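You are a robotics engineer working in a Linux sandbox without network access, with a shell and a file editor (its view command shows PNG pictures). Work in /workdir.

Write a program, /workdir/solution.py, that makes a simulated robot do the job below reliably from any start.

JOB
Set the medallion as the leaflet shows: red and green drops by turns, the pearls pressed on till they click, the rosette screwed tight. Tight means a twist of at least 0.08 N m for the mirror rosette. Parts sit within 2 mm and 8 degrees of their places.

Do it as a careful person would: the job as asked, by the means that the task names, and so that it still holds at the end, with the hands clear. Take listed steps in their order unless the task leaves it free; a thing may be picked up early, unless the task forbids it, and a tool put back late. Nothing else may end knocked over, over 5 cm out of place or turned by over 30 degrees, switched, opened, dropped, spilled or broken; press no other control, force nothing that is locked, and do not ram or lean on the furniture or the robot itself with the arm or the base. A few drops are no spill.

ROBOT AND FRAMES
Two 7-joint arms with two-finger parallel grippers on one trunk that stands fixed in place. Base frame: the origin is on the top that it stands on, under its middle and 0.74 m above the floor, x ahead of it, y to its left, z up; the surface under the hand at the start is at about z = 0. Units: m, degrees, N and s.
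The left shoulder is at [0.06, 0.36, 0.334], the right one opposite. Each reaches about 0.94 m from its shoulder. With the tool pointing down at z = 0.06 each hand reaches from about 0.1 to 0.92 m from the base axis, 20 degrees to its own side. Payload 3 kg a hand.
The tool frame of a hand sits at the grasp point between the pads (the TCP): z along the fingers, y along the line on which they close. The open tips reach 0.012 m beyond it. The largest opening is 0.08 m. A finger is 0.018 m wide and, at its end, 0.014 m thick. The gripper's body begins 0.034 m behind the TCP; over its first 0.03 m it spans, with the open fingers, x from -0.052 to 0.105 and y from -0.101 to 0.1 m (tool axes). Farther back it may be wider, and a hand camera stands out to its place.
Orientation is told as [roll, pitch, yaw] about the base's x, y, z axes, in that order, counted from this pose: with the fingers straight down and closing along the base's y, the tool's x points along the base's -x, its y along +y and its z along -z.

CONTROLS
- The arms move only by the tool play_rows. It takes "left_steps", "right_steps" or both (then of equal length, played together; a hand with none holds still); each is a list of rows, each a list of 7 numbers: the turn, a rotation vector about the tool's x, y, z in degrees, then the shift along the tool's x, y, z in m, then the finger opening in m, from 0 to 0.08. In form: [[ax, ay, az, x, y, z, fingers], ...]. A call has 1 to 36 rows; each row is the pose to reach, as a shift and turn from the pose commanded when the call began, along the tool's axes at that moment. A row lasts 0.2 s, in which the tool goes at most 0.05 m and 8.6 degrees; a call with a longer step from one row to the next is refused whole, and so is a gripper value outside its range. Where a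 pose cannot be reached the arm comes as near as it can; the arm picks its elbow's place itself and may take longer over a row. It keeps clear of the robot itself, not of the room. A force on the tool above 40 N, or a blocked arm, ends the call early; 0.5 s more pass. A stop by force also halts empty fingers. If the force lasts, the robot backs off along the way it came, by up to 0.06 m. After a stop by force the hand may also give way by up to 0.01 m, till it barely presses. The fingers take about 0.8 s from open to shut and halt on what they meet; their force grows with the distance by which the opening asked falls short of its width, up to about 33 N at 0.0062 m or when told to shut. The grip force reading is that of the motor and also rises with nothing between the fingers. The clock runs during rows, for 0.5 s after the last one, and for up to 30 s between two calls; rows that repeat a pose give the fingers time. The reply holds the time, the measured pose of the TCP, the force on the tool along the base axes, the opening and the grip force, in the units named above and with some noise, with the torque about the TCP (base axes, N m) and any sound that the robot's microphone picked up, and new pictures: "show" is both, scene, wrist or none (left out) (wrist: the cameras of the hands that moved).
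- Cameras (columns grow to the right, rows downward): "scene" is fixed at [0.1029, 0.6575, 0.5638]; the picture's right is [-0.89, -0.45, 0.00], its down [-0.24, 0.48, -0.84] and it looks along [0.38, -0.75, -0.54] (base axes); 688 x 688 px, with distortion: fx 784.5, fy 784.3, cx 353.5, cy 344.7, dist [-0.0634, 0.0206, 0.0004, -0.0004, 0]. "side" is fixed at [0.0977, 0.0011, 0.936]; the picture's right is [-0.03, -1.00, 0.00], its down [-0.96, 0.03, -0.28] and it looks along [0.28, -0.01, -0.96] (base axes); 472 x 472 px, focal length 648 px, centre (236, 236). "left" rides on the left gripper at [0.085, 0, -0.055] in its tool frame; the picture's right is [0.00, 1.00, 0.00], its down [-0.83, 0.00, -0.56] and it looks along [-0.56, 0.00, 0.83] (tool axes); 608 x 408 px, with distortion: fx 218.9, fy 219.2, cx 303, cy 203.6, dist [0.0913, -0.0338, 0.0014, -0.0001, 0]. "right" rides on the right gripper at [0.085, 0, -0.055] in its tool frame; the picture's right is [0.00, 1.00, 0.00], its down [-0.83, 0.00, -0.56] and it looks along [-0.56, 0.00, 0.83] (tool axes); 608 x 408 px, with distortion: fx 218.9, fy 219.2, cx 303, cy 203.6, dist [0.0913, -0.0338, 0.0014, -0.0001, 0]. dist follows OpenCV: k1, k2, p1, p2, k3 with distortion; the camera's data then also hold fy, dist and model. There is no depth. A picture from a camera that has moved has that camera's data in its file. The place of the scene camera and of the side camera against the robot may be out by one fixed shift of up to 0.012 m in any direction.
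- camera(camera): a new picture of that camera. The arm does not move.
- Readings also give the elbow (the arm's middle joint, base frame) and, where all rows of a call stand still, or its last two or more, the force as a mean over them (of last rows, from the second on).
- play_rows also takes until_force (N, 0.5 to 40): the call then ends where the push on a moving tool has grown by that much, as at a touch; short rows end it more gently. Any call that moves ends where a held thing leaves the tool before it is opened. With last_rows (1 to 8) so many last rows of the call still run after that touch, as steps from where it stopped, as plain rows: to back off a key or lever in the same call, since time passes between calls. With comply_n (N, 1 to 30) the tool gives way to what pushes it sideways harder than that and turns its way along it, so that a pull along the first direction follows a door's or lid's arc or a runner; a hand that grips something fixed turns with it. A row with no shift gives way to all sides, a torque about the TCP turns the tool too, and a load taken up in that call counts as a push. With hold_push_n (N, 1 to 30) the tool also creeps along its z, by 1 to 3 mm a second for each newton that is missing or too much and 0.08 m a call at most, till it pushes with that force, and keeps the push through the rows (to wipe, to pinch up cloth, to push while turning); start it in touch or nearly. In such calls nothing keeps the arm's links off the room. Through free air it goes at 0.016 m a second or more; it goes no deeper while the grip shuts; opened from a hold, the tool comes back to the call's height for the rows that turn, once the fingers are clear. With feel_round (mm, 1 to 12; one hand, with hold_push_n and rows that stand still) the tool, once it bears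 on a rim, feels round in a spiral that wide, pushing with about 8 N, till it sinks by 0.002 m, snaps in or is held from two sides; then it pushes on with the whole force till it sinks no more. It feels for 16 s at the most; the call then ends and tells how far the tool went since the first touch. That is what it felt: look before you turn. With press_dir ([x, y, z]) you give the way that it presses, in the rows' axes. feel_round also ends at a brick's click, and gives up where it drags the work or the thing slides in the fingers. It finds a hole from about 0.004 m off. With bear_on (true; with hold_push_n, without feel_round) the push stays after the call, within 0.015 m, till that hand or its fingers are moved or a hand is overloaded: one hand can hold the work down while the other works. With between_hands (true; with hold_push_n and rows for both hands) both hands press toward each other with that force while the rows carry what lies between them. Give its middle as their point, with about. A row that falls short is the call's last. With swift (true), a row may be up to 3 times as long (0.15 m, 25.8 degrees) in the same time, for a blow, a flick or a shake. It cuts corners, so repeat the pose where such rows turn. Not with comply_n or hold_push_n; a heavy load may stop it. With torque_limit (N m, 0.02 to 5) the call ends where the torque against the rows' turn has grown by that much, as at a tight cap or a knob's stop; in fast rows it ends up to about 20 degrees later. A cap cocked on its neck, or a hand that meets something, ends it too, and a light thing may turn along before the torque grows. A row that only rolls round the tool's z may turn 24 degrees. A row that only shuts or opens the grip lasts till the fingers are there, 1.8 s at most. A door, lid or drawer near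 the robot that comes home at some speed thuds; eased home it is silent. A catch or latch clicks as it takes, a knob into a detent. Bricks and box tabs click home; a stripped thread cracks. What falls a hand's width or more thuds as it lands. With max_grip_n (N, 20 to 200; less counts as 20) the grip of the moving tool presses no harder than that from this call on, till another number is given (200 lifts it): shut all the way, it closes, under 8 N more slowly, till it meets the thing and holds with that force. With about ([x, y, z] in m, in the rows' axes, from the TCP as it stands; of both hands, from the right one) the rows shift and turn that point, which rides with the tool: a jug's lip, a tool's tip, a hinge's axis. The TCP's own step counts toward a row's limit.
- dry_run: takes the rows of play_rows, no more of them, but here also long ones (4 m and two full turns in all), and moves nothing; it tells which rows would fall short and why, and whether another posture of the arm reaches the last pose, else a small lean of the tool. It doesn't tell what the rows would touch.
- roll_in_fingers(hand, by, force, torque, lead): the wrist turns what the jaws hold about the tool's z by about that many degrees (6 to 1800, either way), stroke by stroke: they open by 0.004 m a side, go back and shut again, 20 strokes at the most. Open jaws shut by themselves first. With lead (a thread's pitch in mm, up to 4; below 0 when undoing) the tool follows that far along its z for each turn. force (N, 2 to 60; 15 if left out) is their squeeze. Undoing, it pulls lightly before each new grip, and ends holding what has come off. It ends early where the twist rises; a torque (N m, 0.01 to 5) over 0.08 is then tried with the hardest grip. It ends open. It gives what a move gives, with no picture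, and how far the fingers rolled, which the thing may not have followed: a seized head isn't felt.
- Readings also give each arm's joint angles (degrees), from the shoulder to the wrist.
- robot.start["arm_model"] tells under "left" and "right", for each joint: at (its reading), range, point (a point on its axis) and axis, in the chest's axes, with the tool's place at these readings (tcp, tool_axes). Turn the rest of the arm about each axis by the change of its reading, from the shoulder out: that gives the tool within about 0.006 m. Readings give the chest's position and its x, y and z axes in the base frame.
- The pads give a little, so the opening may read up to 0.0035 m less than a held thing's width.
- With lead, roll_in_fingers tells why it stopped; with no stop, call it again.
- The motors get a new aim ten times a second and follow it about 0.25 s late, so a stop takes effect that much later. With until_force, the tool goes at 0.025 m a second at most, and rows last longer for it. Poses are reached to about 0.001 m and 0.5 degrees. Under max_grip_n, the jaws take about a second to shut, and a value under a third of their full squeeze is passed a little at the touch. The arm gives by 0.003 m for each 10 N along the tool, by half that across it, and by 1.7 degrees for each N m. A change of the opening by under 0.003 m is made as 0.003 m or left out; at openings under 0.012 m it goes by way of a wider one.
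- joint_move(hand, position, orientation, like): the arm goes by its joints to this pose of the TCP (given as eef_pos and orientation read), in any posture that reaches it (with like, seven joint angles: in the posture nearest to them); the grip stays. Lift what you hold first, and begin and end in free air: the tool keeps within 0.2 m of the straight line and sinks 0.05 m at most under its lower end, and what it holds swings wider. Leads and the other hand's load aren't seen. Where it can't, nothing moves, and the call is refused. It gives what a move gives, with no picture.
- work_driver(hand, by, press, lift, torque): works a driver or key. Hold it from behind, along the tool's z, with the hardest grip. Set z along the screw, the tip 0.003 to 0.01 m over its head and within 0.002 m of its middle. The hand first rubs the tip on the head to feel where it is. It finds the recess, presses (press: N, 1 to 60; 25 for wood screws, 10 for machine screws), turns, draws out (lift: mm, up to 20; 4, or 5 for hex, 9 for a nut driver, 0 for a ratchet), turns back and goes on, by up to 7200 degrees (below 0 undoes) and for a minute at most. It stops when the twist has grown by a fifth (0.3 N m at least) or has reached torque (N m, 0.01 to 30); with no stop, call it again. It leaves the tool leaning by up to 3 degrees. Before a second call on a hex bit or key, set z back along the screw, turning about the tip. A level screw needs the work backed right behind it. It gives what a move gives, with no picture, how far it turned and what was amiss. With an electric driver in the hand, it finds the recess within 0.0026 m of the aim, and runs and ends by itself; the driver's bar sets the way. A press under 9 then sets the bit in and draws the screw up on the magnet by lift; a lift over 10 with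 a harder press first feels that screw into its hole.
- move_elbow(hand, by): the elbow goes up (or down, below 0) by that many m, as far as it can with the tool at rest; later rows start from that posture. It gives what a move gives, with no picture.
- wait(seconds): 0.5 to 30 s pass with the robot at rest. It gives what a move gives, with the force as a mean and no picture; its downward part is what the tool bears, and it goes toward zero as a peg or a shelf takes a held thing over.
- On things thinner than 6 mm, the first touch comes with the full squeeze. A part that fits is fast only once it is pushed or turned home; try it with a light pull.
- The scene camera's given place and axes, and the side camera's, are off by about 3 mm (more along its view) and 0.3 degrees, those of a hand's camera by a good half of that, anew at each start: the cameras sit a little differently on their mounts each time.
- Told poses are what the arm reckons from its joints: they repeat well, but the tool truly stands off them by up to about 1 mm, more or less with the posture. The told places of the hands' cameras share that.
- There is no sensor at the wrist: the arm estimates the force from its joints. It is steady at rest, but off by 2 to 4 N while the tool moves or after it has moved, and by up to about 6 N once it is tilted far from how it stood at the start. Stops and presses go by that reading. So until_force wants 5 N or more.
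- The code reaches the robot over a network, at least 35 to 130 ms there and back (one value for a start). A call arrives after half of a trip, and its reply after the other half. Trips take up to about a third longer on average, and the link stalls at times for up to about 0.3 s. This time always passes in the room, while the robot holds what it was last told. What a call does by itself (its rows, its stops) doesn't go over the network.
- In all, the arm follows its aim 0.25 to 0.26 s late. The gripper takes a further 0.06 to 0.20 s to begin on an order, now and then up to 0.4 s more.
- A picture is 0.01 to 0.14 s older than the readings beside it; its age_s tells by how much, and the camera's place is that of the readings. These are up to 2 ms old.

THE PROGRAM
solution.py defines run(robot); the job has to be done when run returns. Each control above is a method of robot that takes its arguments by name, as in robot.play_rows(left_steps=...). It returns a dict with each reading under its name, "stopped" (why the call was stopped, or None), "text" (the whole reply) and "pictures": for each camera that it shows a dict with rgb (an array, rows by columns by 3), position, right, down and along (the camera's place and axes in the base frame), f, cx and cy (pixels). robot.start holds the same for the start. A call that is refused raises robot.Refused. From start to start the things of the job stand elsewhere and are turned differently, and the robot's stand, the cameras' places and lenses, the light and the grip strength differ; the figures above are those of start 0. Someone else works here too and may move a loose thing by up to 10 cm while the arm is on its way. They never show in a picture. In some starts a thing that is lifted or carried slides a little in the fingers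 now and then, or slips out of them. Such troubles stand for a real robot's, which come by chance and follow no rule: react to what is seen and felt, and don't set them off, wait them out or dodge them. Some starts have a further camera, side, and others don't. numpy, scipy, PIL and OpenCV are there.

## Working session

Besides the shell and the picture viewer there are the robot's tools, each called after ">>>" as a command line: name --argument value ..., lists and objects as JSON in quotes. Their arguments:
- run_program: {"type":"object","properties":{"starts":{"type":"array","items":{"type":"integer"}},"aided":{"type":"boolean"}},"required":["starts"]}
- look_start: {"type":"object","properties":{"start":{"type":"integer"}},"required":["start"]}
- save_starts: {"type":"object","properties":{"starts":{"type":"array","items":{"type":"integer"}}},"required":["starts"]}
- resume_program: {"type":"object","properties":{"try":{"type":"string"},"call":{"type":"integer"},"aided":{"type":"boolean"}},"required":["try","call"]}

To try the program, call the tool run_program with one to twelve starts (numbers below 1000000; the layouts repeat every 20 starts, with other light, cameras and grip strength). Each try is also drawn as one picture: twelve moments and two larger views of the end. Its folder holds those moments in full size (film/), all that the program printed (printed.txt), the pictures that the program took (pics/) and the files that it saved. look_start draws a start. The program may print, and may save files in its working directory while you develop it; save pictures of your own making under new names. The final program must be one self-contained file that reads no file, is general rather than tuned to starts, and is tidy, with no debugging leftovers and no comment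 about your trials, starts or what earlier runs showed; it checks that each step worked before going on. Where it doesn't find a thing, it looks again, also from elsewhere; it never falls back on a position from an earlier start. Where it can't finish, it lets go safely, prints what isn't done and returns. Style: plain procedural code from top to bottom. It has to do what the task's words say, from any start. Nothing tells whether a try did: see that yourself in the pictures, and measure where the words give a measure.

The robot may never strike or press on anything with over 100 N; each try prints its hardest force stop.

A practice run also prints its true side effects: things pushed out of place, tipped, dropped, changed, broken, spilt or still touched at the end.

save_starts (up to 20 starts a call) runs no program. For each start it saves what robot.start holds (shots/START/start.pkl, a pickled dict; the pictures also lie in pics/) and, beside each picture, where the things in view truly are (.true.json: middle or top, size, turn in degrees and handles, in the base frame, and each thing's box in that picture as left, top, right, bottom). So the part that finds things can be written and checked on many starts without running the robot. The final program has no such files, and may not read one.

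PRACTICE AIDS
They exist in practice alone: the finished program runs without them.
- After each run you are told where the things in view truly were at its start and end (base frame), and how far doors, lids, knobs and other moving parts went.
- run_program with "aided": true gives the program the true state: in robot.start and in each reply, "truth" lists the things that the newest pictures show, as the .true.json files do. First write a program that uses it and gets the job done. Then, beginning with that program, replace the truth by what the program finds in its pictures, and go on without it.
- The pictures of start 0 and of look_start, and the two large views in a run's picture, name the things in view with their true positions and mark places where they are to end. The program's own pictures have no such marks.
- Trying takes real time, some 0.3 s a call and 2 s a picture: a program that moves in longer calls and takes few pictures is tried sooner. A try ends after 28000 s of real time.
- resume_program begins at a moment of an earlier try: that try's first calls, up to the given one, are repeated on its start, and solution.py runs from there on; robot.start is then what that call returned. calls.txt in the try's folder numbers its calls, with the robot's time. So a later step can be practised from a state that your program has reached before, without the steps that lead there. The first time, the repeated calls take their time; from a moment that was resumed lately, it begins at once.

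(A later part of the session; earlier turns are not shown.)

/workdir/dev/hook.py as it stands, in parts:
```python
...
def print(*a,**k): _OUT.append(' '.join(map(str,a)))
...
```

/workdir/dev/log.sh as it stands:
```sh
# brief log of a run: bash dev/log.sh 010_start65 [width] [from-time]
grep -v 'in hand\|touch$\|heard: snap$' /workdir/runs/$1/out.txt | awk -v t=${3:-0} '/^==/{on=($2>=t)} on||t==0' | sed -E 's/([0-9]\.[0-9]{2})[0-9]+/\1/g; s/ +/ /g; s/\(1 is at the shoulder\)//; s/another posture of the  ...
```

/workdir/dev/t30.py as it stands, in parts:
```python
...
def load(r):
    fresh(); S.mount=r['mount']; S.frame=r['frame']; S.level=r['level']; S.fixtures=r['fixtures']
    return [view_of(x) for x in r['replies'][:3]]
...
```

>>> run_program --starts '[101,102,103,104]'

```text
start 101: the program ran to its end; ended at 988 s after 532 calls; force stops 0; side effects: none; picture: runs/016_start101/film.png
truly, at the start (base frame, m): red drop stone middle [0.41, 0.202, 0.017], turned -20.0 degrees; green drop stone middle [0.323, -0.242, 0.011], turned -92.0 degrees; red drop stone middle [0.224, -0.02, 0.012], turned -177.0 degrees; green drop stone middle [0.463, -0.097, 0.017], turned 6.0 degrees; red drop stone middle [0.473, -0.044, 0.017], turned -23.0 degrees; green drop stone middle [0.499, 0.051, 0.007], turned 115.0 degrees; half drilled pearl middle [0.35, 0.205, 0.017], turned 90.0 degrees; half drilled pearl middle [0.363, 0.122, 0.017], turned -98.0 degrees; half drilled pearl middle [0.215, 0.219, 0.007], turned 50.0 degrees; half drilled pearl middle [0.338, -0.15, 0.017], turned -139.0 degrees; half drilled pearl middle [0.283, -0.24, 0.007], turned 17.0 degrees; half drilled pearl middle [0.241, -0.082, 0.017], turned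 23.0 degrees; mirror rosette middle [0.47, -0.146, 0.022], turned 7.0 degrees; medallion leaflet middle [0.615, -0.015, 0.133], turned -92.0 degrees; medallion frame middle [0.37, 0.01, 0.026], turned -90.0 degrees; blue setting board middle [0.355, 0.01, 0.009], turned -90.0 degrees
truly, at the end (base frame, m): red drop stone middle [0.37, -0.02, 0.041], turned -91.0 degrees; green drop stone middle [0.395, -0.006, 0.041], turned -32.0 degrees; red drop stone middle [0.396, 0.023, 0.041], turned 29.0 degrees; green drop stone middle [0.345, -0.006, 0.041], turned -151.0 degrees; red drop stone middle [0.345, 0.024, 0.041], turned 150.0 degrees; green drop stone middle [0.371, 0.038, 0.041], turned 89.0 degrees; half drilled pearl middle [0.343, -0.037, 0.043], turned 71.0 degrees; half drilled pearl middle [0.396, -0.037, 0.043], turned -108.0 degrees; half drilled pearl middle [0.317, 0.01, 0.043], turned 59.0 degrees; half drilled pearl middle [0.344, 0.055, 0.043], turned -126.0 degrees; half drilled pearl middle [0.397, 0.055, 0.043], turned -13.0 degrees; half drilled pearl middle [0.423, 0.009, 0.043], turned -7.0 degrees; mirror rosette middle [0.37, 0.009, 0.046], turned 101.0 degrees; pink kurti middle [0.375, -0.523, 0.032], its own corners (two of the hem, then the upper outer ends) [[0.37, -0.444, 0.001], [0.378, -0.516, 0.001], [0.276, -0.572, 0.001], [0.451, -0.468, 0.001]], the middle of its top edge [0.352, -0.607, 0.005], 20% lying open; pearl thread middle [0.408, 0.463, 0.005]; reel holder middle [0.53, 0.39, 0.023], turned -90.0 degrees
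END 988.1 []

start 102: the program ran to its end; ended at 1866 s after 1618 calls; force stops 0; side effects: none; picture: runs/016_start102/film.png
truly, at the start (base frame, m): red drop stone middle [0.483, 0.073, 0.012], turned 10.0 degrees; green drop stone middle [0.459, -0.323, 0.007], turned -127.0 degrees; red drop stone middle [0.288, -0.176, 0.017], turned 170.0 degrees; green drop stone middle [0.489, -0.041, 0.007], turned 100.0 degrees; red drop stone middle [0.412, -0.201, 0.017], turned -132.0 degrees; green drop stone middle [0.375, -0.157, 0.017], turned 150.0 degrees; half drilled pearl middle [0.36, 0.168, 0.017], turned 161.0 degrees; half drilled pearl middle [0.398, 0.067, 0.017], turned -65.0 degrees; half drilled pearl middle [0.293, 0.126, 0.017], turned -172.0 degrees; half drilled pearl middle [0.423, -0.141, 0.017], turned -81.0 degrees; half drilled pearl middle [0.324, -0.308, 0.007], turned 113.0 degrees; half drilled pearl middle [0.256, -0.107, 0.017], turned 14.0 degrees; mirror rosette middle [0.474, -0.126, 0.022], turned 90.0 degrees; reel holder middle [0.53, 0.34, 0.023], turned -90.0 degrees; pearl thread middle [0.408, 0.413, 0.005]; medallion frame middle [0.37, -0.04, 0.026], turned -90.0 degrees
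truly, at the end (base frame, m): red drop stone middle [0.394, -0.024, 0.041], turned 31.0 degrees; green drop stone middle [0.394, -0.053, 0.041], turned -30.0 degrees; red drop stone middle [0.369, -0.067, 0.041], turned -91.0 degrees; green drop stone middle [0.343, -0.053, 0.041], turned -151.0 degrees; red drop stone middle [0.344, -0.024, 0.041], turned 150.0 degrees; green drop stone middle [0.369, -0.01, 0.041], turned 90.0 degrees; half drilled pearl middle [0.396, 0.007, 0.043], turned 153.0 degrees; half drilled pearl middle [0.343, 0.007, 0.043], turned -65.0 degrees; half drilled pearl middle [0.342, -0.084, 0.043], turned 114.0 degrees; half drilled pearl middle [0.395, -0.085, 0.043], turned -60.0 degrees; half drilled pearl middle [0.324, -0.308, 0.007], turned 113.0 degrees; half drilled pearl middle [0.316, -0.038, 0.043], turned 145.0 degrees; mirror rosette middle [0.474, -0.125, 0.022], turned 90.0 degrees; medallion frame middle [0.369, -0.039, 0.026], turned -90.0 degrees; teal end bead middle [0.335, 0.511, 0.01], turned 90.0 degrees; blue setting board middle [0.355, -0.039, 0.009], turned -90.0 degrees
END 1866.2 ['pearl', 'rosette']

start 103: the program ran to its end; ended at 1374 s after 718 calls; force stops 0; side effects: none; picture: runs/016_start103/film.png
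truly, at the start (base frame, m): red drop stone middle [0.412, 0.119, 0.017], turned 155.0 degrees; green drop stone middle [0.304, 0.067, 0.017], turned 3.0 degrees; red drop stone middle [0.286, 0.116, 0.017], turned -167.0 degrees; green drop stone middle [0.488, 0.032, 0.007], turned 39.0 degrees; red drop stone middle [0.487, -0.183, 0.012], turned 162.0 degrees; green drop stone middle [0.482, -0.103, 0.012], turned -49.0 degrees; half drilled pearl middle [0.35, 0.155, 0.017], turned 90.0 degrees; half drilled pearl middle [0.352, 0.09, 0.017], turned 90.0 degrees; half drilled pearl middle [0.193, 0.197, 0.007], turned -114.0 degrees; half drilled pearl middle [0.339, -0.165, 0.017], turned 110.0 degrees; half drilled pearl middle [0.247, -0.29, 0.007], turned -42.0 degrees; half drilled pearl middle [0.219, -0.12, 0.007], turned -51.0 degrees; mirror rosette middle [0.402, -0.202, 0.022], turned 148.0 degrees; medallion leaflet middle [0.625, -0.031, 0.133], turned -91.0 degrees; medallion frame middle [0.37, -0.04, 0.026], turned -90.0 degrees; blue setting board middle [0.355, -0.04, 0.009], turned -90.0 degrees
truly, at the end (base frame, m): red drop stone middle [0.395, -0.025, 0.041], turned 33.0 degrees; green drop stone middle [0.395, -0.054, 0.041], turned -30.0 degrees; red drop stone middle [0.37, -0.069, 0.041], turned -93.0 degrees; green drop stone middle [0.37, -0.01, 0.041], turned 90.0 degrees; red drop stone middle [0.345, -0.025, 0.041], turned 148.0 degrees; green drop stone middle [0.345, -0.054, 0.041], turned -152.0 degrees; half drilled pearl middle [0.396, 0.006, 0.043], turned 75.0 degrees; half drilled pearl middle [0.396, -0.085, 0.043], turned 85.0 degrees; half drilled pearl middle [0.317, -0.039, 0.043], turned -113.0 degrees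; half drilled pearl middle [0.343, 0.006, 0.043], turned 109.0 degrees; half drilled pearl middle [0.247, -0.29, 0.007], turned -42.0 degrees; half drilled pearl middle [0.343, -0.085, 0.043], turned 13.0 degrees; mirror rosette middle [0.402, -0.202, 0.022], turned 148.0 degrees; pink kurti middle [0.375, -0.573, 0.032], its own corners (two of the hem, then the upper outer ends) [[0.37, -0.494, 0.001], [0.378, -0.566, 0.001], [0.276, -0.622, 0.001], [0.451, -0.518, 0.001]], the middle of its top edge [0.352, -0.657, 0.005], 20% lying open; teal end bead middle [0.335, 0.511, 0.01], turned 90.0 degrees; pearl thread middle [0.408, 0.413, 0.005]
the right forearm leant on something, up to 18 N / hardest press of base, trunk or arm so far: 50 N
      >> 97 play_rows the right forearm leant on something, up to 29 N / hardest press of base, trunk or arm so far: 50 N / stopped in row 2 (right hand): the arm was blocked (forearm on something outside); the commanded pose is now the measured one
      >> 98 play_rows the right forearm leant on something, up to 19 N / hardest press of base, trunk or arm so far: 50 N / stopped in row 1 (right hand): the arm was blocked; the commanded pose is now the measured one
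END 1374.1 ['pearl', 'rosette']

start 104: the program ran to its end; ended at 1097 s after 598 calls; force stops 0; side effects: none; picture: runs/016_start104/film.png
truly, at the start (base frame, m): red drop stone middle [0.34, 0.145, 0.017], turned -150.0 degrees; green drop stone middle [0.241, -0.18, 0.017], turned -121.0 degrees; red drop stone middle [0.248, 0.09, 0.017], turned -3.0 degrees; green drop stone middle [0.493, 0.138, 0.007], turned 171.0 degrees; red drop stone middle [0.398, -0.149, 0.017], turned -160.0 degrees; green drop stone middle [0.381, -0.258, 0.017], turned -27.0 degrees; half drilled pearl middle [0.416, 0.114, 0.017], turned 150.0 degrees; half drilled pearl middle [0.352, 0.09, 0.017], turned 90.0 degrees; half drilled pearl middle [0.306, 0.212, 0.007], turned 95.0 degrees; half drilled pearl middle [0.388, -0.198, 0.017], turned 107.0 degrees; half drilled pearl middle [0.328, -0.292, 0.007], turned 164.0 degrees; half drilled pearl middle [0.225, -0.077, 0.007], turned -109.0 degrees; mirror rosette middle [0.486, -0.163, 0.015], turned 19.0 degrees; medallion frame middle [0.37, -0.04, 0.026], turned -90.0 degrees; blue setting board middle [0.355, -0.04, 0.009], turned -90.0 degrees; medallion leaflet middle [0.627, -0.068, 0.133], turned -89.0 degrees
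truly, at the end (base frame, m): red drop stone middle [0.369, -0.068, 0.041], turned -92.0 degrees; green drop stone middle [0.344, -0.053, 0.041], turned -151.0 degrees; red drop stone middle [0.395, -0.024, 0.041], turned 28.0 degrees; green drop stone middle [0.37, -0.01, 0.041], turned 89.0 degrees; red drop stone middle [0.344, -0.024, 0.041], turned 148.0 degrees; green drop stone middle [0.394, -0.054, 0.041], turned -31.0 degrees; half drilled pearl middle [0.342, -0.084, 0.043], turned 134.0 degrees; half drilled pearl middle [0.396, 0.007, 0.043], turned 85.0 degrees; half drilled pearl middle [0.316, -0.038, 0.043], turned 5.0 degrees; half drilled pearl middle [0.343, 0.008, 0.043], turned 132.0 degrees; half drilled pearl middle [0.395, -0.085, 0.043], turned -164.0 degrees; half drilled pearl middle [0.422, -0.039, 0.043], turned -110.0 degrees; mirror rosette middle [0.369, -0.039, 0.046], turned 93.0 degrees; pink kurti middle [0.375, -0.573, 0.032], its own corners (two of the hem, then the upper outer ends) [[0.37, -0.494, 0.001], [0.378, -0.566, 0.001], [0.276, -0.622, 0.001], [0.451, -0.518, 0.001]], the middle of its top edge [0.352, -0.657, 0.005], 20% lying open; pearl thread middle [0.408, 0.413, 0.005]; reel holder middle [0.53, 0.34, 0.023], turned -90.0 degrees
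      >> 299 play_rows stopped in row 3 (left hand): the arm was blocked (arm near the robot's body); the commanded pose is now the measured one
END 1097.1 []
```

```bash
cd /workdir && bash dev/log.sh 016_start102 210 | grep -v "lowered\|frame\|home?\|press\|grip \[" | awk '/pearl \[ ?32[0-9].* -30/{on=1} on' | head -60; echo ......; grep -c "^==" runs/016_start102/out.txt
```

```text
== 580.5 right pearl [ 322. -305. 6.]
 >> 362 play_rows right hand OOR: row 7 (row 7: joint 4 at its end ; short by 0.00 m and 8.0 degrees)
 unwind [142.9, 46.2, -96.1, 137.2, 53.5, 62.8, -107.7] [91.7, -5.3, -41.6, 141.5, -5.4, 42.6, -65.8]
 >> 365 play_rows right hand OOR: row 7 (row 7: joint 4 at its end ; short by 0.01 m and 1.0 degrees)
 >> 369 play_rows right hand OOR: row 3 (row 3: the arm would meet the robot's body; short by 0.00 m and 0.0 degrees)
 >> 370 play_rows right hand OOR: row 1 (row 1: the arm would meet the robot's body; short by 0.02 m and 2.0 degrees)
 >> 371 play_rows right hand OOR: row 1 (row 1: the arm would meet the robot's body; short by 0.03 m and 0.0 degrees)
 >> 372 play_rows right hand OOR: row 1 (row 1: the arm would meet the robot's body; short by 0.02 m and 0.0 degrees)
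 >> 373 play_rows right hand OOR: row 1 (row 1: the arm would meet the robot's body; short by 0.03 m and 0.0 degrees)
 >> 374 play_rows right hand OOR: row 1 (row 1: the arm would meet the robot's body; short by 0.02 m and 1.0 degrees)
 hole 6 0.37 -3.39 36.06 0.74 0.72
 seen pearl [ 324.4 -307.5 5.5] tilt 0.0 yaw -3.52e-11 0
 >> 376 play_rows right hand OOR: row 1 (row 1: the arm would meet the robot's body; short by 0.03 m and 4.0 degrees)
 >> 377 play_rows right hand OOR: row 1 (row 1: the arm would meet the robot's body; short by 0.03 m and 0.0 degrees)
 >> 378 play_rows right hand OOR: row 1 (row 1: the arm would meet the robot's body; short by 0.02 m and 0.0 degrees)
 >> 379 play_rows right hand OOR: row 1 (row 1: the arm would meet the robot's body; short by 0.03 m and 0.0 degrees)
 >> 380 dry_run right hand would fall short: row 1, 2, 3, 4, 5, 6, 7, 8, 9, 10, 11, 12 (row 1: the arm would meet the robot's body; short by 0.00 m and 7.0 degrees; AP)
 >> 381 dry_run right hand would fall short: row 1, 2, 3, 4, 5, 6, 7, 8, 9 (row 1: the arm would meet the robot's body; short by 0.01 m and 7.0 degrees; AP)
 >> 382 dry_run right hand would fall short: row 1, 2, 3, 4, 5, 6, 7, 8, 9, 10, 11, 12, 13, 14, 15 (row 1: the arm would meet the robot's body; short by 0.00 m and 3.0 degrees; AP)
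 >> 383 dry_run right hand would fall short: row 1, 2, 3, 4, 5, 6 (row 1: the arm would meet the robot's body; short by 0.01 m and 7.0 degrees; AP)
 >> 384 dry_run right hand would fall short: row 1, 2, 3, 4, 5, 6, 7, 8, 9, 10, 11, 12, 13, 14, 15, 16, 17, 18 (row 1: the arm would meet the robot's body; short by 0.00 m and 3.0 degrees; AP)
 >> 385 dry_run right hand would fall short: row 1, 2, 3, 4, 5 (row 1: the arm would meet the robot's body; short by 0.02 m and 3.0 degrees; AP)
 >> 386 dry_run right hand would fall short: row 1, 2, 3, 4, 5, 6, 7, 8, 9, 10, 11, 12, 13, 14, 15, 16, 17, 18 (row 1: the arm would meet the robot's body; short by 0.00 m and 6.0 degrees; AP)
 >> 387 dry_run right hand would fall short: row 1, 2, 3, 4, 5, 6, 7, 8, 9, 10, 11, 12, 13, 14 (row 1: the arm would meet the robot's body; short by 0.00 m and 6.0 degrees; AP)
 >> 388 dry_run right hand would fall short: row 1, 2, 3, 4, 5, 6, 7, 8, 9, 10, 11, 12, 13, 14, 15, 16, 17, 18, 19 (row 1: the arm would meet the robot's body; short by 0.00 m and 6.0 degrees; AP)
 >> 389 dry_run right hand would fall short: row 1, 2, 3, 4, 5, 6, 7, 8 (row 1: the arm would meet the robot's body; short by 0.01 m and 6.0 degrees; AP)
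 >> 390 dry_run right hand would fall short: row 1, 2, 3, 4, 5, 6, 7, 8 (row 1: the arm would meet the robot's body; short by 0.01 m and 5.0 degrees; AP)
 >> 391 dry_run right hand would fall short: row 1, 2, 3, 4, 5, 6, 7, 8, 9, 10, 11, 12, 13, 14, 15, 16, 17, 18, 19, 20, 21, 22 (row 1: the arm would meet the robot's body; short by 0.00 m and 6.0 degrees; AP)
 costs None None
 no grip
 >> 392 play_rows right hand OOR: row 1 (row 1: the arm would meet the robot's body; short by 0.02 m and 7.0 degrees)
 >> 393 play_rows right hand OOR: row 1 (row 1: the arm would meet the robot's body; short by 0.03 m and 0.0 degrees)
 >> 394 play_rows right hand OOR: row 1 (row 1: the arm would meet the robot's body; short by 0.02 m and 0.0 degrees)
 >> 395 play_rows right hand OOR: row 1 (row 1: the arm would meet the robot's body; short by 0.03 m and 0.0 degrees)
 unwind [-49.6, 21.6, 99.8, 140.2, -29.6, 47.6, -48.1] [-48.9, 23.1, 99.1, 140.1, -31.4, 48.3, -46.9]
== 632.2 left pearl [359.5 169. 16. ]
 hole 3 0.66 -3.26 67.14 0.91 0.95
 seen pearl [359.8 168.4 15.5] tilt 0.0 yaw -1.63e-11 0
 plan True 0.02 [359.8 168.4 23.5] [ 0. 0. -110.] 0.02
== 675.0 left pearl [ 254.5 -107. 16. ]
 >> 432 play_rows left hand OOR: row 3 (row 3: the arm would meet the other arm; short by 0.01 m and 3.0 degrees)
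 unwind [-49.2, 22.3, 99.3, 139.9, -30.1, 48.1, -47.9] [-48.4, 23, 98.6, 139.8, -31.1, 48.4, -47.2]
 >> 435 play_rows left hand OOR: row 3 (row 3: the arm would meet the other arm; short by 0.02 m and 4.0 degrees)
 >> 437 play_rows left hand OOR: row 1 (row 1: the arm would meet the other arm; short by 0.03 m and 5.0 degrees)
 unwind [-49.6, 22.3, 99.5, 140.3, -30.5, 47.5, -47.6] [-49, 23, 99.1, 140.2, -31.4, 47.9, -47]
 >> 440 play_rows left hand OOR: row 3 (row 3: the arm would meet the other arm; short by 0.00 m and 1.0 degrees)
 >> 442 play_rows left hand OOR: row 1 (row 1: the arm would meet the other arm; short by 0.03 m and 7.0 degrees)
 unwind [-48.8, 22.7, 99, 140, -31, 48.1, -47.2] [-48.3, 23.8, 98.6, 139.9, -32.3, 48.6, -46.3]
 >> 445 play_rows left hand OOR: row 4 (row 4: the arm would meet the other arm; short by 0.02 m and 5.0 degrees)
 hole 3 5.02 -3.5 63.92 0.85 0.82
 seen pearl [ 254.9 -107. 13.8] tilt 0.0 yaw 3.30e-13 0
 >> 447 dry_run left hand would fall short: row 1, 2, 3, 4, 5, 6 (row 1: the arm would meet the other arm; short by 0.03 m and 1.0 degrees; no clear posture reaches the last pose from here; it does with the too
 >> 448 dry_run left hand would fall short: row 1, 2, 3, 4, 5, 6 (row 1: the arm would meet the other arm; short by 0.03 m and 4.0 degrees; no clear posture reaches the last pose from here; it does with the too
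 >> 449 dry_run left hand would fall short: row 1, 2, 3, 4, 5, 6 (row 1: the arm would meet the other arm; short by 0.03 m and 6.0 degrees; no clear posture reaches the last pose from here; it does with the too
 >> 450 dry_run left hand would fall short: row 1, 2, 3, 4, 5, 6, 7 (row 1: the arm would meet the other arm; short by 0.03 m and 7.0 degrees; no clear posture reaches the last pose from here; it does with the 
 >> 451 dry_run left hand would fall short: row 1, 2, 3, 4, 5, 6, 7, 8, 9 (row 1: the arm would meet the other arm; short by 0.02 m and 6.0 degrees; no clear posture reaches the last pose from here; it does wit
 >> 452 dry_run left hand would fall short: row 1, 2, 3, 4, 5, 6, 7, 8, 9, 10 (row 1: the arm would meet the other arm; short by 0.01 m and 7.0 degrees; no clear posture reaches the last pose from here; it does
 >> 453 dry_run left hand would fall short: row 1, 2, 3, 4, 5, 6 (row 1: the arm would meet the other arm; short by 0.03 m and 4.0 degrees; no clear posture reaches the last pose from here; it does with the too
 >> 454 dry_run left hand would fall short: row 1, 2, 3, 4, 5, 6 (row 1: the arm would meet the other arm; short by 0.03 m and 4.0 degrees; no clear posture reaches the last pose from here; it does with the too
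 >> 455 dry_run left hand would fall short: row 1, 2, 3, 4, 5, 6, 7 (row 1: the arm would meet the other arm; short by 0.03 m and 7.0 degrees; no clear posture reaches the last pose from here; it does with the 
......
42
```

```bash
cd /workdir && bash dev/log.sh 016_start103 230 | grep -v "lowered\|frame\|home?\|press \[\|grip \[" | head -32; echo ...; bash dev/log.sh 016_start103 200 880 | grep -v "lowered\|frame\|home?\|press \[\|grip \[" | head -50
```

```text
survey [ 0.4 -0. 0. ] [('red', [412, 120, 16], 0, 1.0), ('red', [286, 116, 16], 0, 1.0), ('red', [487, -183, 9], 30, 1.0), ('green', [304, 67, 16], 0, 1.0), ('green', [488, 33, 6], 0, 1.0), ('green', [483, -102, 9], 52, 1.0), ('ro
== 52.4 left red [411.7 119.6 16.1]
 seen red [412. 118.7 16.4] tilt 0.0 yaw 156.69 194.11
 plan True 0.28 [407. 120.9 27.4] [ 0. 0. -23.3] 0.02
== 108.5 left red [285.8 116.1 16. ]
 seen red [285.9 116.1 16. ] tilt 0.0 yaw -167.80 208.98
 plan True 0.22 [280.6 114.9 27. ] [ 0. 0. -167.8] 0.02
 unwind [-74.3, 6.9, 124.1, 141.1, -8.5, 42.9, -63.4] [-40.1, 60.3, 97.1, 135.9, -63.9, 73.5, -25.8]
== 157.6 right red [ 486.9 -183. 9.2]
 seen red [ 486.6 -183.1 11.4] tilt 25.38 yaw 163.57 249.56
 costs None 1.13
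 plan False 1.13 [ 484.7 -182.2 22.7] [ 0. 0. -10.] 0.02
 >> 86 play_rows the right forearm leant on something, up to 48 N / hardest press of base, trunk or arm so far: 47 N / stopped in row 25 (right hand): the arm was blocked (forearm on something outside); the commanded pose is now t
 >> 87 play_rows the right forearm leant on something, up to 42 N / hardest press of base, trunk or arm so far: 47 N / stopped in row 1 (right hand): the arm was blocked (forearm on something outside); the commanded pose is now th
 >> 89 play_rows hardest press of base, trunk or arm so far: 47 N
 >> 90 play_rows hardest press of base, trunk or arm so far: 47 N
== 197.1 right red [ 350.2 -218.3 17. ]
 >> 91 play_rows the right forearm leant on something, up to 22 N / hardest press of base, trunk or arm so far: 47 N / stopped in row 2 (right hand): the arm was blocked; the commanded pose is now the measured one
 >> 92 play_rows the right forearm leant on something, up to 55 N / hardest press of base, trunk or arm so far: 50 N / stopped in row 1 (right hand): the arm was blocked (forearm on something outside); the commanded pose is now th
 >> 93 play_rows the right forearm leant on something, up to 37 N / hardest press of base, trunk or arm so far: 50 N
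 >> 94 play_rows the right forearm leant on something, up to 41 N / hardest press of base, trunk or arm so far: 50 N / stopped in row 2 (right hand): the arm was blocked (forearm on something outside); the commanded pose is now th
 >> 95 play_rows the right forearm leant on something, up to 40 N / hardest press of base, trunk or arm so far: 50 N / stopped in row 1 (right hand): the arm was blocked (forearm on something outside); the commanded pose is now th
 >> 96 play_rows the right forearm leant on something, up to 18 N / hardest press of base, trunk or arm so far: 50 N
 >> 97 play_rows the right forearm leant on something, up to 29 N / hardest press of base, trunk or arm so far: 50 N / stopped in row 2 (right hand): the arm was blocked (forearm on something outside); the commanded pose is now th
 >> 98 play_rows the right forearm leant on something, up to 19 N / hardest press of base, trunk or arm so far: 50 N / stopped in row 1 (right hand): the arm was blocked; the commanded pose is now the measured one
 >> 99 play_rows hardest press of base, trunk or arm so far: 50 N
 seen red [ 351.3 -217.7 16. ] tilt 0.0 yaw -72.93 141.40
 plan True 1.95 [ 352.9 -223. 27. ] [ 0. 0. 107.1] 0.02
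 >> 101 play_rows hardest press of base, trunk or arm so far: 50 N
 >> 102 play_rows hardest press of base, trunk or arm so far: 50 N
 >> 103 play_rows hardest press of base, trunk or arm so far: 50 N
 >> 104 play_rows hardest press of base, trunk or arm so far: 50 N
...
== 945.0 right pearl [282.1 41.9 15.7]
 >> 531 play_rows hardest press of base, trunk or arm so far: 50 N
 >> 532 play_rows hardest press of base, trunk or arm so far: 50 N
 >> 533 play_rows hardest press of base, trunk or arm so far: 50 N
 >> 534 play_rows hardest press of base, trunk or arm so far: 50 N
 >> 535 play_rows hardest press of base, trunk or arm so far: 50 N
 >> 536 play_rows hardest press of base, trunk or arm so far: 50 N
 >> 537 play_rows hardest press of base, trunk or arm so far: 50 N
 >> 538 play_rows hardest press of base, trunk or arm so far: 50 N
 >> 539 play_rows hardest press of base, trunk or arm so far: 50 N
 >> 540 play_rows hardest press of base, trunk or arm so far: 50 N
 >> 541 play_rows hardest press of base, trunk or arm so far: 50 N
 hole 6 12.76 1.45 69.12 0.83 0.94
 seen pearl [282.4 41.4 16.3] tilt 69.12 yaw 27.30 0
 costs None 3.27
 plan False 3.28 [284.8 40.5 24.3] [ 0. 0. 160.] 0.02
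 >> 543 play_rows hardest press of base, trunk or arm so far: 50 N
 >> 544 play_rows hardest press of base, trunk or arm so far: 50 N
 >> 545 play_rows hardest press of base, trunk or arm so far: 50 N
 >> 546 play_rows hardest press of base, trunk or arm so far: 50 N
 >> 547 play_rows hardest press of base, trunk or arm so far: 50 N
 >> 548 play_rows hardest press of base, trunk or arm so far: 50 N
 >> 549 play_rows hardest press of base, trunk or arm so far: 50 N
 >> 551 play_rows hardest press of base, trunk or arm so far: 50 N
 >> 552 play_rows hardest press of base, trunk or arm so far: 50 N
 >> 553 play_rows hardest press of base, trunk or arm so far: 50 N
 down [ 0.1 0.3 -0.8] [279.2 44.6 25.8] [-0.1, 45.2, 135.1] tilt 23.76
 >> 554 play_rows hardest press of base, trunk or arm so far: 50 N
 >> 555 play_rows hardest press of base, trunk or arm so far: 50 N
== 989.9 right pearl [282.1 42.3 17.3]
 >> 556 play_rows hardest press of base, trunk or arm so far: 50 N
 >> 557 play_rows hardest press of base, trunk or arm so far: 50 N
 >> 558 play_rows hardest press of base, trunk or arm so far: 50 N
 >> 559 play_rows hardest press of base, trunk or arm so far: 50 N
 >> 560 play_rows hardest press of base, trunk or arm so far: 50 N
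 >> 561 play_rows hardest press of base, trunk or arm so far: 50 N
 >> 562 play_rows hardest press of base, trunk or arm so far: 50 N
 >> 563 play_rows hardest press of base, trunk or arm so far: 50 N
 >> 564 play_rows hardest press of base, trunk or arm so far: 50 N
 >> 565 play_rows hardest press of base, trunk or arm so far: 50 N
 >> 566 play_rows hardest press of base, trunk or arm so far: 50 N
 >> 567 play_rows hardest press of base, trunk or arm so far: 50 N
 hole 6 0.19 -1.52 26.72 0.93 0.95
 seen pearl [280.2 45.8 15.8] tilt 0.0 yaw -1.73e-11 0
 plan True 0.0 [280.2 45.8 23.8] [ 0. 0. 130.] 0.02
 >> 569 play_rows hardest press of base, trunk or arm so far: 50 N
 >> 570 play_rows hardest press of base, trunk or arm so far: 50 N
 >> 571 play_rows hardest press of base, trunk or arm so far: 50 N
 >> 572 play_rows hardest press of base, trunk or arm so far: 50 N
 >> 573 play_rows hardest press of base, trunk or arm so far: 50 N
```

```bash
cd /workdir && cat dev/kin.py | head -40; cat > dev/t35.py <<'E'
import pickle,sys,numpy as np
np.set_printoptions(precision=0,suppress=True,linewidth=200)
L=pickle.load(open(f'/workdir/runs/{sys.argv[1]}/log.pkl','rb')); h=sys.argv[2]; a,b=map(int,sys.argv[3:5]); last=None
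for k,(t,n,kw,r) in enumerate(L[a:b],a):
    if h+'_eef_pos' in r:
        j=np.array(r[h+'_joint angles'])
        if last is None or abs(j-last).max()>float(sys.argv[5] if len(sys.argv)>5 else 8):
            print(k,n[:5],np.array(r[h+'_eef_pos'])*1e3,np.array(r[h+'_orientation']),j,np.array(r[h+'_elbow'])*1e3,'SHORT'*('short' in r['text']),'STOP'*bool(r['stopped'])); last=j
E
python dev/t35.py 016_start103 right 0 102
```

```text
import numpy as np,pickle
from scipy.spatial.transform import Rotation as Rot
R0=np.diag([-1.,1,-1])
def rpy(r,p,y): return Rot.from_euler('xyz',[r,p,y],degrees=True).as_matrix()@R0
st=pickle.load(open('/workdir/shots/10/start.pkl','rb'))
M=st['arm_model']; CH=np.array(st['chest position'])
def fk(h,q):
    m=M[h]; R=np.eye(3); t=CH.copy(); ax=[];pt=[]
    for a,p,d in zip(np.array(m['axis']),np.array(m['point']),np.radians(q-np.array(m['at']))):
        ax.append(R@a); pt.append(R@p+t)
        Q=Rot.from_rotvec(a*d).as_matrix(); t=t+R@(p-Q@p); R=R@Q
    return R@np.array(m['tcp'])+t,R@np.array(m['tool_axes']).T,np.array(ax),np.array(pt)
def ik(h,p,R,q,it=60):
    lo,hi=np.array(M[h]['range']).T; q=np.array(q,float)
    for i in range(it):
        t,Q,ax,pt=fk(h,q); e=np.r_[p-t,0.3*Rot.from_matrix(R@Q.T).as_rotvec()]
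        J=np.vstack([np.cross(ax,t-pt).T,0.3*ax.T]); Ji=J.T@np.linalg.inv(J@J.T+1e-4*np.eye(6))
        u=(2*q-lo-hi)/(hi-lo); g=-u**3*0.3*(i<it-12)
        d=Ji@e+(np.eye(7)-Ji@J)@g; d*=min(1,0.4/abs(d).max())
        q=np.clip(q+np.degrees(d),lo,hi)
    return q,np.linalg.norm(e),min((q-lo).min(),(hi-q).min())
0 start [ 498. -179.  305.] [0. 0. 0.] [  6. -11.  16. 135.   4.  56.  20.] [  74. -335.  659.]  
2 play_ [ 370. -331.  167.] [-0. 14. 90.] [  7. -22.   2. 169. -22.  36. -62.] [  20. -362.  658.]  
3 play_ [ 370. -201.  166.] [-0. 14. 90.] [ 18. -13.  14. 160. -14.  41. -47.] [  61. -339.  660.]  
4 play_ [370. -71. 166.] [ 0. 14. 90.] [ 24.   0.  22. 144. -13.  46. -34.] [ 119. -300.  650.]  
5 play_ [370.  59. 166.] [-0. 14. 90.] [ 31.  16.  25. 123. -18.  55. -22.] [ 179. -247.  616.]  
6 play_ [401. -36.  80.] [ 0. -0. 10.] [ 31.  16.  12. 143.  -9.  21.  41.] [ 195. -261.  615.]  
7 play_ [374. -12.  80.] [ 0.  0. 85.] [ 19.  18.  26. 142. -20.  23. -23.] [ 207. -271.  612.]  
8 play_ [343. -30.  81.] [ -0.   0. 160.] [  3.  17.  41. 148. -31.  22. -88.] [ 209. -298.  618.]  
9 play_ [354. -66.  80.] [  -0.   -0. -125.] [ -18.   21.   55.  150.  -44.   25. -159.] [ 230. -345.  612.]  
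10 play_ [ 379. -500.  240.] [-0.  0. 60.] [-149.   48.  123.  158.  -45.   61.  -50.] [ -78. -525.  580.]  
70 play_ [362.   0. 221.] [ -0.   0. 120.] [-74.   7. 124. 141.  -8.  43. -63.] [ 124. -334.  653.]  
71 joint [361.   0. 220.] [  0.  -0. 120.] [-40.  60.  97. 136. -64.  74. -26.] [ 319. -471.  499.]  
72 play_ [ 396. -201.   71.] [ -0.   0. 150.] [-70.  67.  78. 153. -89.  64. -70.] [ 235. -613.  443.]  
74 play_ [456. -96.  69.] [  0.  -0. 150.] [-47.  71.  76. 134. -85.  68. -66.] [ 327. -529.  417.]  
76 play_ [ 487. -183.   93.] [  0.  -0. 150.] [-62.  69.  80. 137. -82.  68. -78.] [ 274. -585.  434.]  
78 play_ [ 484. -182.   70.] [  0.   0. -10.] [-57.  60.  73. 137. -79.  57.  82.] [ 281. -557.  471.]  
86 play_ [ 354. -224.   75.] [  3. -24. 112.] [-90.  76.  73. 158. -78.  57. -54.] [ 139. -673.  386.]  STOP
88 play_ [ 354. -224.   27.] [  3. -24. 112.] [-86.  78.  64. 155. -86.  54. -54.] [ 159. -670.  367.]  STOP
98 play_ [ 357. -224.   72.] [  2. -25. 113.] [-90.  75.  72. 158. -78.  55. -56.] [ 141. -672.  389.]  STOP
101 play_ [ 353. -223.   70.] [  0.   0. 107.] [-78.  63.  79. 161. -91.  61. -27.] [ 199. -626.  463.]  
```

View /workdir/runs/016_start103/film.png

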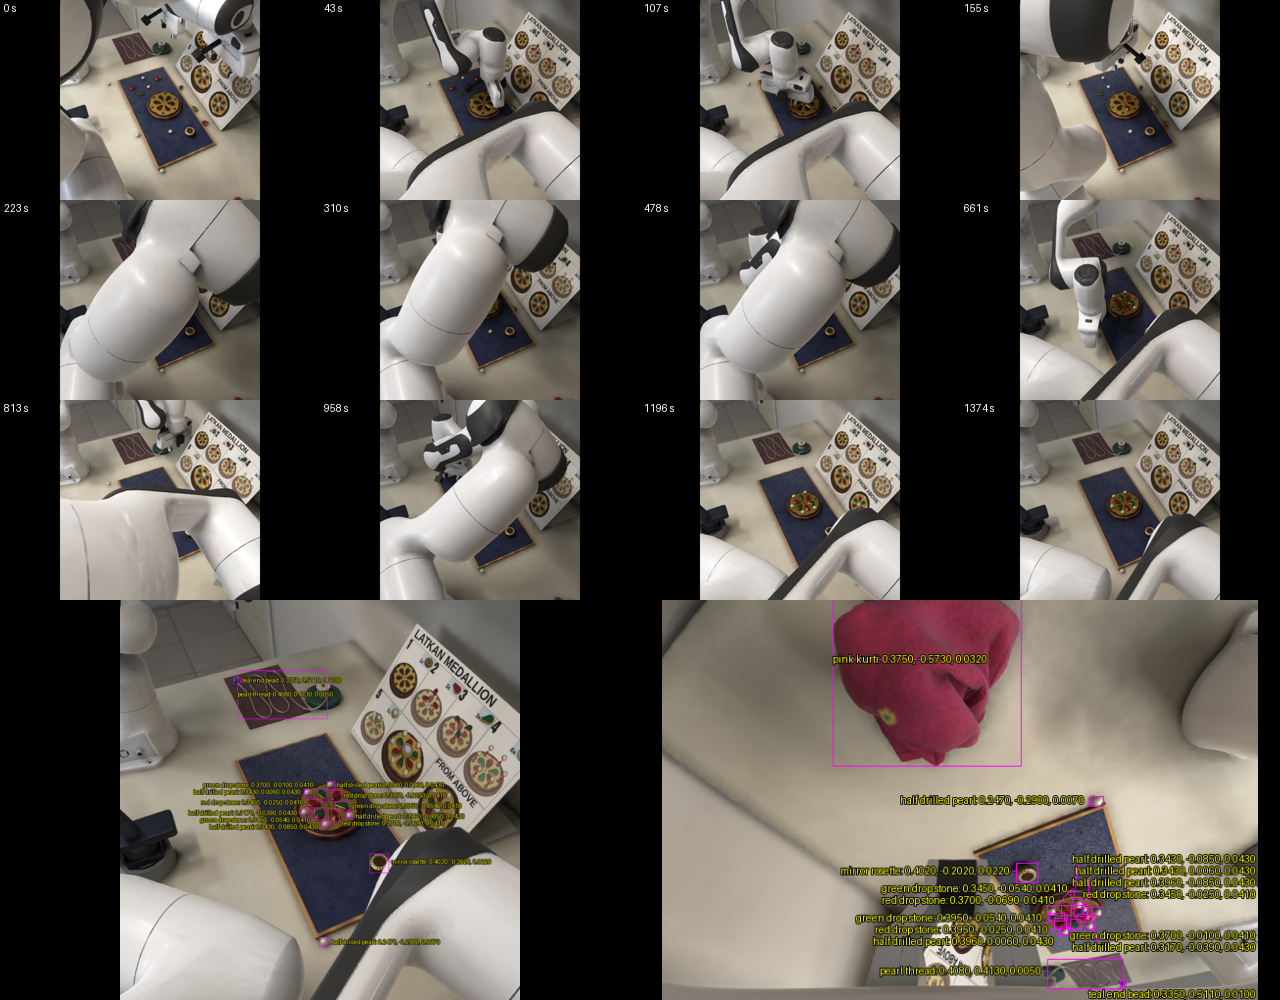

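```bash
cd /workdir && cp -r src dev/src_016 && python - <<'E'
import pickle,glob,numpy as np
np.set_printoptions(precision=2,suppress=True,linewidth=200)
for run in ['016_start103','016_start104','016_start102']:
    L=pickle.load(open(f'/workdir/runs/{run}/log.pkl','rb')); last=None;n0=0
    for k,(t,n,kw,r) in enumerate(L):
        if n=='joint_move' and n0<3:
            n0+=1; h=kw['hand']; print(run,k,round(r['t']-last['t'],1),round(r['real'],1),abs(np.array(r[h+'_joint angles'])-last[h+'_joint angles']).max(),[l for l in r['text'].split('\n') if not l.startswith(('left','right','chest','t:'))])
        if 't' in r and 'left_eef_pos' in r: last=r
    print(sum(r.get('real',0) for t,n,kw,r in L), L[0][3]['pictures']['scene']['position'])
    print(set(r['text'][-200:] for t,n,kw,r in L if n=='dry_run' and 'no clear' in r['text']).__iter__().__next__() if run[-1]=='2' else '')
for s in range(20):
    try: st=pickle.load(open(f'/workdir/shots/{s}/start.pkl','rb'))
    except: continue
    print(s,np.array(st['pictures']['scene']['position']),np.array(st['pictures']['side']['position']) if 'side' in st['pictures'] else None,st['left_eef_pos'],st['right_eef_pos'])
print(st['arm_model']['left'])
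E
```

```text
016_start103 71 2.3 2.0 55.4 []
016_start103 305 3.6 2.6 113.30000000000001 ['hardest press of base, trunk or arm so far: 50 N', 'stops so far: 8']
016_start103 310 1.9 1.2 36.2 ['hardest press of base, trunk or arm so far: 50 N', 'stops so far: 8']
1119.5821738243103 [ 0.14 -0.56  0.74]

016_start104 141 2.6 2.0 72.6 []
016_start104 302 1.8 1.1 36.6 ['stops so far: 1']
016_start104 308 6.9 3.7 193.39999999999998 ['stops so far: 1']
964.2372562885284 [0.05 0.55 0.59]

016_start102 364 2.7 1.4 58.9 []
016_start102 397 0.8 0.4 1.7999999999999972 []
016_start102 434 0.8 0.5 1.0 []
1515.9334878921509 [ 0.13 -0.54  0.81]
 1: the arm would meet the other arm; short by 0.038 m and 4.0 degrees; no clear posture reaches the last pose from here; it does with the tool turned by [-14.0, 5.0, 0.0] degrees about the base axes)
0 [0.1  0.66 0.56] [0.1  0.   0.94] [0.5502, 0.1621, 0.2693] [0.3665, -0.1857, 0.3343]
1 [0.16 0.63 0.61] [0.08 0.05 0.94] [0.5293, 0.1924, 0.2849] [0.5212, -0.2623, 0.3194]
2 [-0.   -0.57  0.72] [ 0.1  -0.    0.94] [0.3765, 0.1637, 0.3438] [0.5207, -0.2467, 0.3028]
3 [ 0.31 -0.58  0.74] [0.03 0.04 0.9 ] [0.3713, 0.1752, 0.3562] [0.5309, -0.2209, 0.2964]
4 [0.11 0.59 0.56] [0.11 0.03 0.92] [0.3783, 0.161, 0.343] [0.3841, -0.1459, 0.3432]
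5 [-0.09 -0.01  0.88] [0.33 0.22 1.  ] [0.5765, 0.293, 0.2863] [0.3781, -0.1592, 0.3296]
6 [0.13 0.56 0.78] [ 0.05 -0.03  0.92] [0.4966, 0.3053, 0.3083] [0.5424, -0.1098, 0.2685]
7 [0.24 0.66 0.58] [0.11 0.06 0.95] [0.523, 0.1997, 0.2616] [0.4997, -0.1882, 0.2848]
8 [0.13 0.64 0.62] [0.13 0.03 0.96] [0.6186, 0.2433, 0.2772] [0.3715, -0.1761, 0.3485]
9 [0.39 0.53 0.67] [0.12 0.02 0.94] [0.5388, 0.1542, 0.2921] [0.3984, -0.2768, 0.3358]
10 [-0.01  0.79  0.9 ] [ 0.24 -0.24  0.98] [0.3927, 0.12, 0.3294] [0.5345, -0.3299, 0.3267]
11 [ 0.1  -0.6   0.66] [0.09 0.05 0.92] [0.5027, 0.2349, 0.2622] [0.3776, -0.1595, 0.3338]
12 [ 0.05 -0.09  0.93] [0.2  0.59 0.63] [0.5512, 0.1965, 0.2817] [0.6193, -0.2932, 0.256]
13 [0.23 0.61 0.61] [ 0.14 -0.04  0.95] [0.5305, 0.169, 0.2656] [0.583, -0.2818, 0.2969]
14 [0.1  0.71 0.58] [0.11 0.04 0.94] [0.4388, 0.2069, 0.3286] [0.3964, -0.1067, 0.3334]
15 [0.24 0.87 0.86] [ 0.04 -0.02  0.92] [0.6176, 0.136, 0.2937] [0.5949, -0.2979, 0.2907]
16 [-0.09 -0.01  0.89] [0.12 0.06 0.92] [0.492, 0.1786, 0.2895] [0.3795, -0.1576, 0.3326]
17 [0.21 0.59 0.61] [ 0.11 -0.01  0.92] [0.3629, 0.192, 0.3418] [0.5118, -0.2273, 0.2824]
18 [0.17 0.59 0.63] [0.11 0.03 0.98] [0.5596, 0.1548, 0.2533] [0.5664, -0.3782, 0.3184]
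19 [ 0.04 -0.58  0.74] [0.34 0.08 0.96] [0.3859, 0.1402, 0.3436] [0.3681, -0.182, 0.3512]
{'at': [23.83, -28.18, 9.34, 144.84, 4.93, 63.09, 29.83], 'range': [[-164.0, 164.0], [-99.0, 99.0], [-164.0, 164.0], [6.0, 174.0], [-164.0, 164.0], [-33.0, 179.0], [-209.0, 119.0]], 'point': [[0.06, 0.36, 0.0], [0.06, 0.36, 0.0], [-0.0765, 0.4203, 0.2786], [-0.0163, 0.379, 0.317], [0.3095, 0.184, 0.2166], [0.3095, 0.184, 0.2166], [0.3859, 0.1402, 0.1096]], 'axis': [[0.0, 0.0, -1.0], [0.404, 0.9148, 0.0], [0.4319, -0.1908, -0.8815], [0.5295, 0.8449, 0.0766], [-0.7736, 0.4438, 0.4524], [0.4976, 0.8674, -0.0001], [-0.0002, 0.0002, 1.0]], 'slides': [False, False, False, False, False, False, False], 'tcp': [0.3859, 0.1402, 0.0096], 'tool_axes': [[-1.0, 0.0002, -0.0002], [0.0002, 1.0, -0.0002], [0.0002, -0.0002, -1.0]]}
```

```bash
cd /workdir && sed -i 's/grep -v .in hand/grep -v '"'"'>> [0-9]* [a-z_]* hardest press[^\/]*$\\|in hand/' dev/log.sh && cat dev/log.sh | tail -1 | cut -c1-150; bash dev/log.sh 016_start103 260 1040 | grep -v "lowered\|frame\|home?\|press \[\|grip \[" | head -30; head -1 runs/016_start103/out.txt
```

```text
grep -v '>> [0-9]* [a-z_]* hardest press[^/]*$\|in hand\|touch$\|heard: snap$' /workdir/runs/$1/out.txt | awk -v t=${3:-0} '/^==/{on=($2>=t)} on||t==0
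== 1049.5 right pearl [ 242.5 -287. 6. ]
 >> 595 play_rows right hand OOR: row 11 (row 11: joint 4 at its end ; short by 0.01 m and 6.0 degrees) / hardest press of base, trunk or arm so far: 50 N
 unwind [-35, -33.1, 84.1, 138.3, 41.8, 54.2, -100] [-40, 60.2, 97.2, 135.8, -63.6, 73.7, -26.1]
 >> 598 play_rows right hand OOR: row 8 (row 8: the arm would meet the robot's body; short by 0.02 m and 6.0 degrees) / hardest press of base, trunk or arm so far: 50 N
 >> 600 play_rows right hand OOR: row 1 (row 1: the arm would meet the robot's body; short by 0.03 m and 3.0 degrees) / hardest press of base, trunk or arm so far: 50 N
 unwind [-48.5, 24.6, 98.5, 140, -33.2, 48.7, -45.7] [-40.1, 60.3, 97.3, 136, -63.9, 73.7, -26]
 >> 604 play_rows right hand OOR: row 1 (row 1: the arm would meet the robot's body; short by 0.00 m and 0.0 degrees) / hardest press of base, trunk or arm so far: 50 N
 >> 606 play_rows right hand OOR: row 2 (row 2: the arm would meet the robot's body; short by 0.03 m and 0.0 degrees) / hardest press of base, trunk or arm so far: 50 N
 unwind [-50, 18.4, 100.1, 140, -25.5, 46.7, -51.1] [-40, 60.3, 97.3, 136, -63.9, 73.9, -26.1]
 >> 609 play_rows right hand OOR: row 6 (row 6: the arm would meet the robot's body; short by 0.01 m and 2.0 degrees) / hardest press of base, trunk or arm so far: 50 N
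 not there
survey [ 0.4 -0. 0. ] [('rosette', [402, -202, 22], 0, 1.0), ('pearl', [247, -291, 6], 0, 0.34), ('pearl', [496, 294, 6], 0, 0.13), ('pearl', [481, 301, 6], 0, 0.06)]
 unwind [-50.6, 19.5, 100.5, 140.1, -26.5, 46.8, -50.5] [-39.9, 60.2, 97.2, 135.9, -63.9, 73.8, -26.1]
== 1126.7 right pearl [ 247. -291.5 6. ]
 >> 625 play_rows right hand OOR: row 8 (row 8: the arm would meet the robot's body; short by 0.02 m and 6.0 degrees) / hardest press of base, trunk or arm so far: 50 N
 unwind [-48.5, 23.2, 98.6, 139.7, -31, 48.6, -47.1] [-40.1, 60.4, 97.2, 135.9, -63.7, 73.8, -26.3]
 >> 628 play_rows right hand OOR: row 8 (row 8: the arm would meet the robot's body; short by 0.02 m and 6.0 degrees) / hardest press of base, trunk or arm so far: 50 N
 >> 630 play_rows right hand OOR: row 1 (row 1: the arm would meet the robot's body; short by 0.03 m and 3.0 degrees) / hardest press of base, trunk or arm so far: 50 N
 unwind [-48.5, 24.2, 98.6, 140, -32.4, 48.5, -46.3] [-40.2, 60.2, 97.2, 136.1, -63.8, 73.4, -26]
 >> 634 play_rows right hand OOR: row 2 (row 2: the arm would meet the robot's body; short by 0.00 m and 0.0 degrees) / hardest press of base, trunk or arm so far: 50 N
 >> 636 play_rows right hand OOR: row 2 (row 2: the arm would meet the robot's body; short by 0.02 m and 0.0 degrees) / hardest press of base, trunk or arm so far: 50 N
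 unwind [-50.6, 19.2, 100.7, 140.3, -26.8, 46.6, -50.2] [-40.1, 60.3, 97.2, 135.8, -63.6, 73.7, -26.2]
 >> 639 play_rows right hand OOR: row 6 (row 6: the arm would meet the robot's body; short by 0.00 m and 1.0 degrees) / hardest press of base, trunk or arm so far: 50 N
 not there
survey [ 0.4 -0. 0. ] [('rosette', [402, -202, 22], 0, 1.0), ('pearl', [247, -291, 6], 0, 0.29), ('pearl', [412, -197, 16], 0, 0.28), ('pearl', [481, 298, 6], 0, 0.07), ('pearl', [394, -194, 16], 0, 0.05)]
 unwind [-48.9, 22.6, 99, 139.8, -30.6, 48.2, -47.5] [-39.9, 60.2, 97.2, 135.8, -63.6, 73.8, -26]
== 1201.5 right pearl [ 412. -197. 16.]
 not there
== 1211.2 right pearl [ 394. -194. 16.]
 not there
survey [ 0.4 -0.   0. ] [('red', [412.0, 120.0, 16.0], 0, 1.0), ('red', [286.0, 116.0, 16.0], 0, 1.0), ('red', [487.0, -183.0, 9.0], 30, 1.0), ('green', [304.0, 67.0, 16.0], 0, 1.0), ('green', [488.0, 33.0, 6.0], 0, 1.0), ('green', [483.0, -102.0, 9.0], 52, 1.0), ('rosette', [403.0, -203.0, 22.0], 0, 1.0), ('pearl', [349.0, 156.0, 16.0], 0, 0.97), ('pearl', [339.0, -165.0, 16.0], 0, 0.97), ('pearl', [351.0, 90.0, 16.0], 0, 0.89), ('pearl', [247.0, -291.0, 6.0], 0, 0.44), ('pearl', [192.0, 198.0, 6.0], 0, 0.19), ('pearl', [219.0, -120.0, 6.0], 0, 0.13), ('pearl', [490.0, 295.0, 6.0], 0, 0.06), ('pearl', [508.0, 289.0, 6.0], 0, 0.05)]
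```

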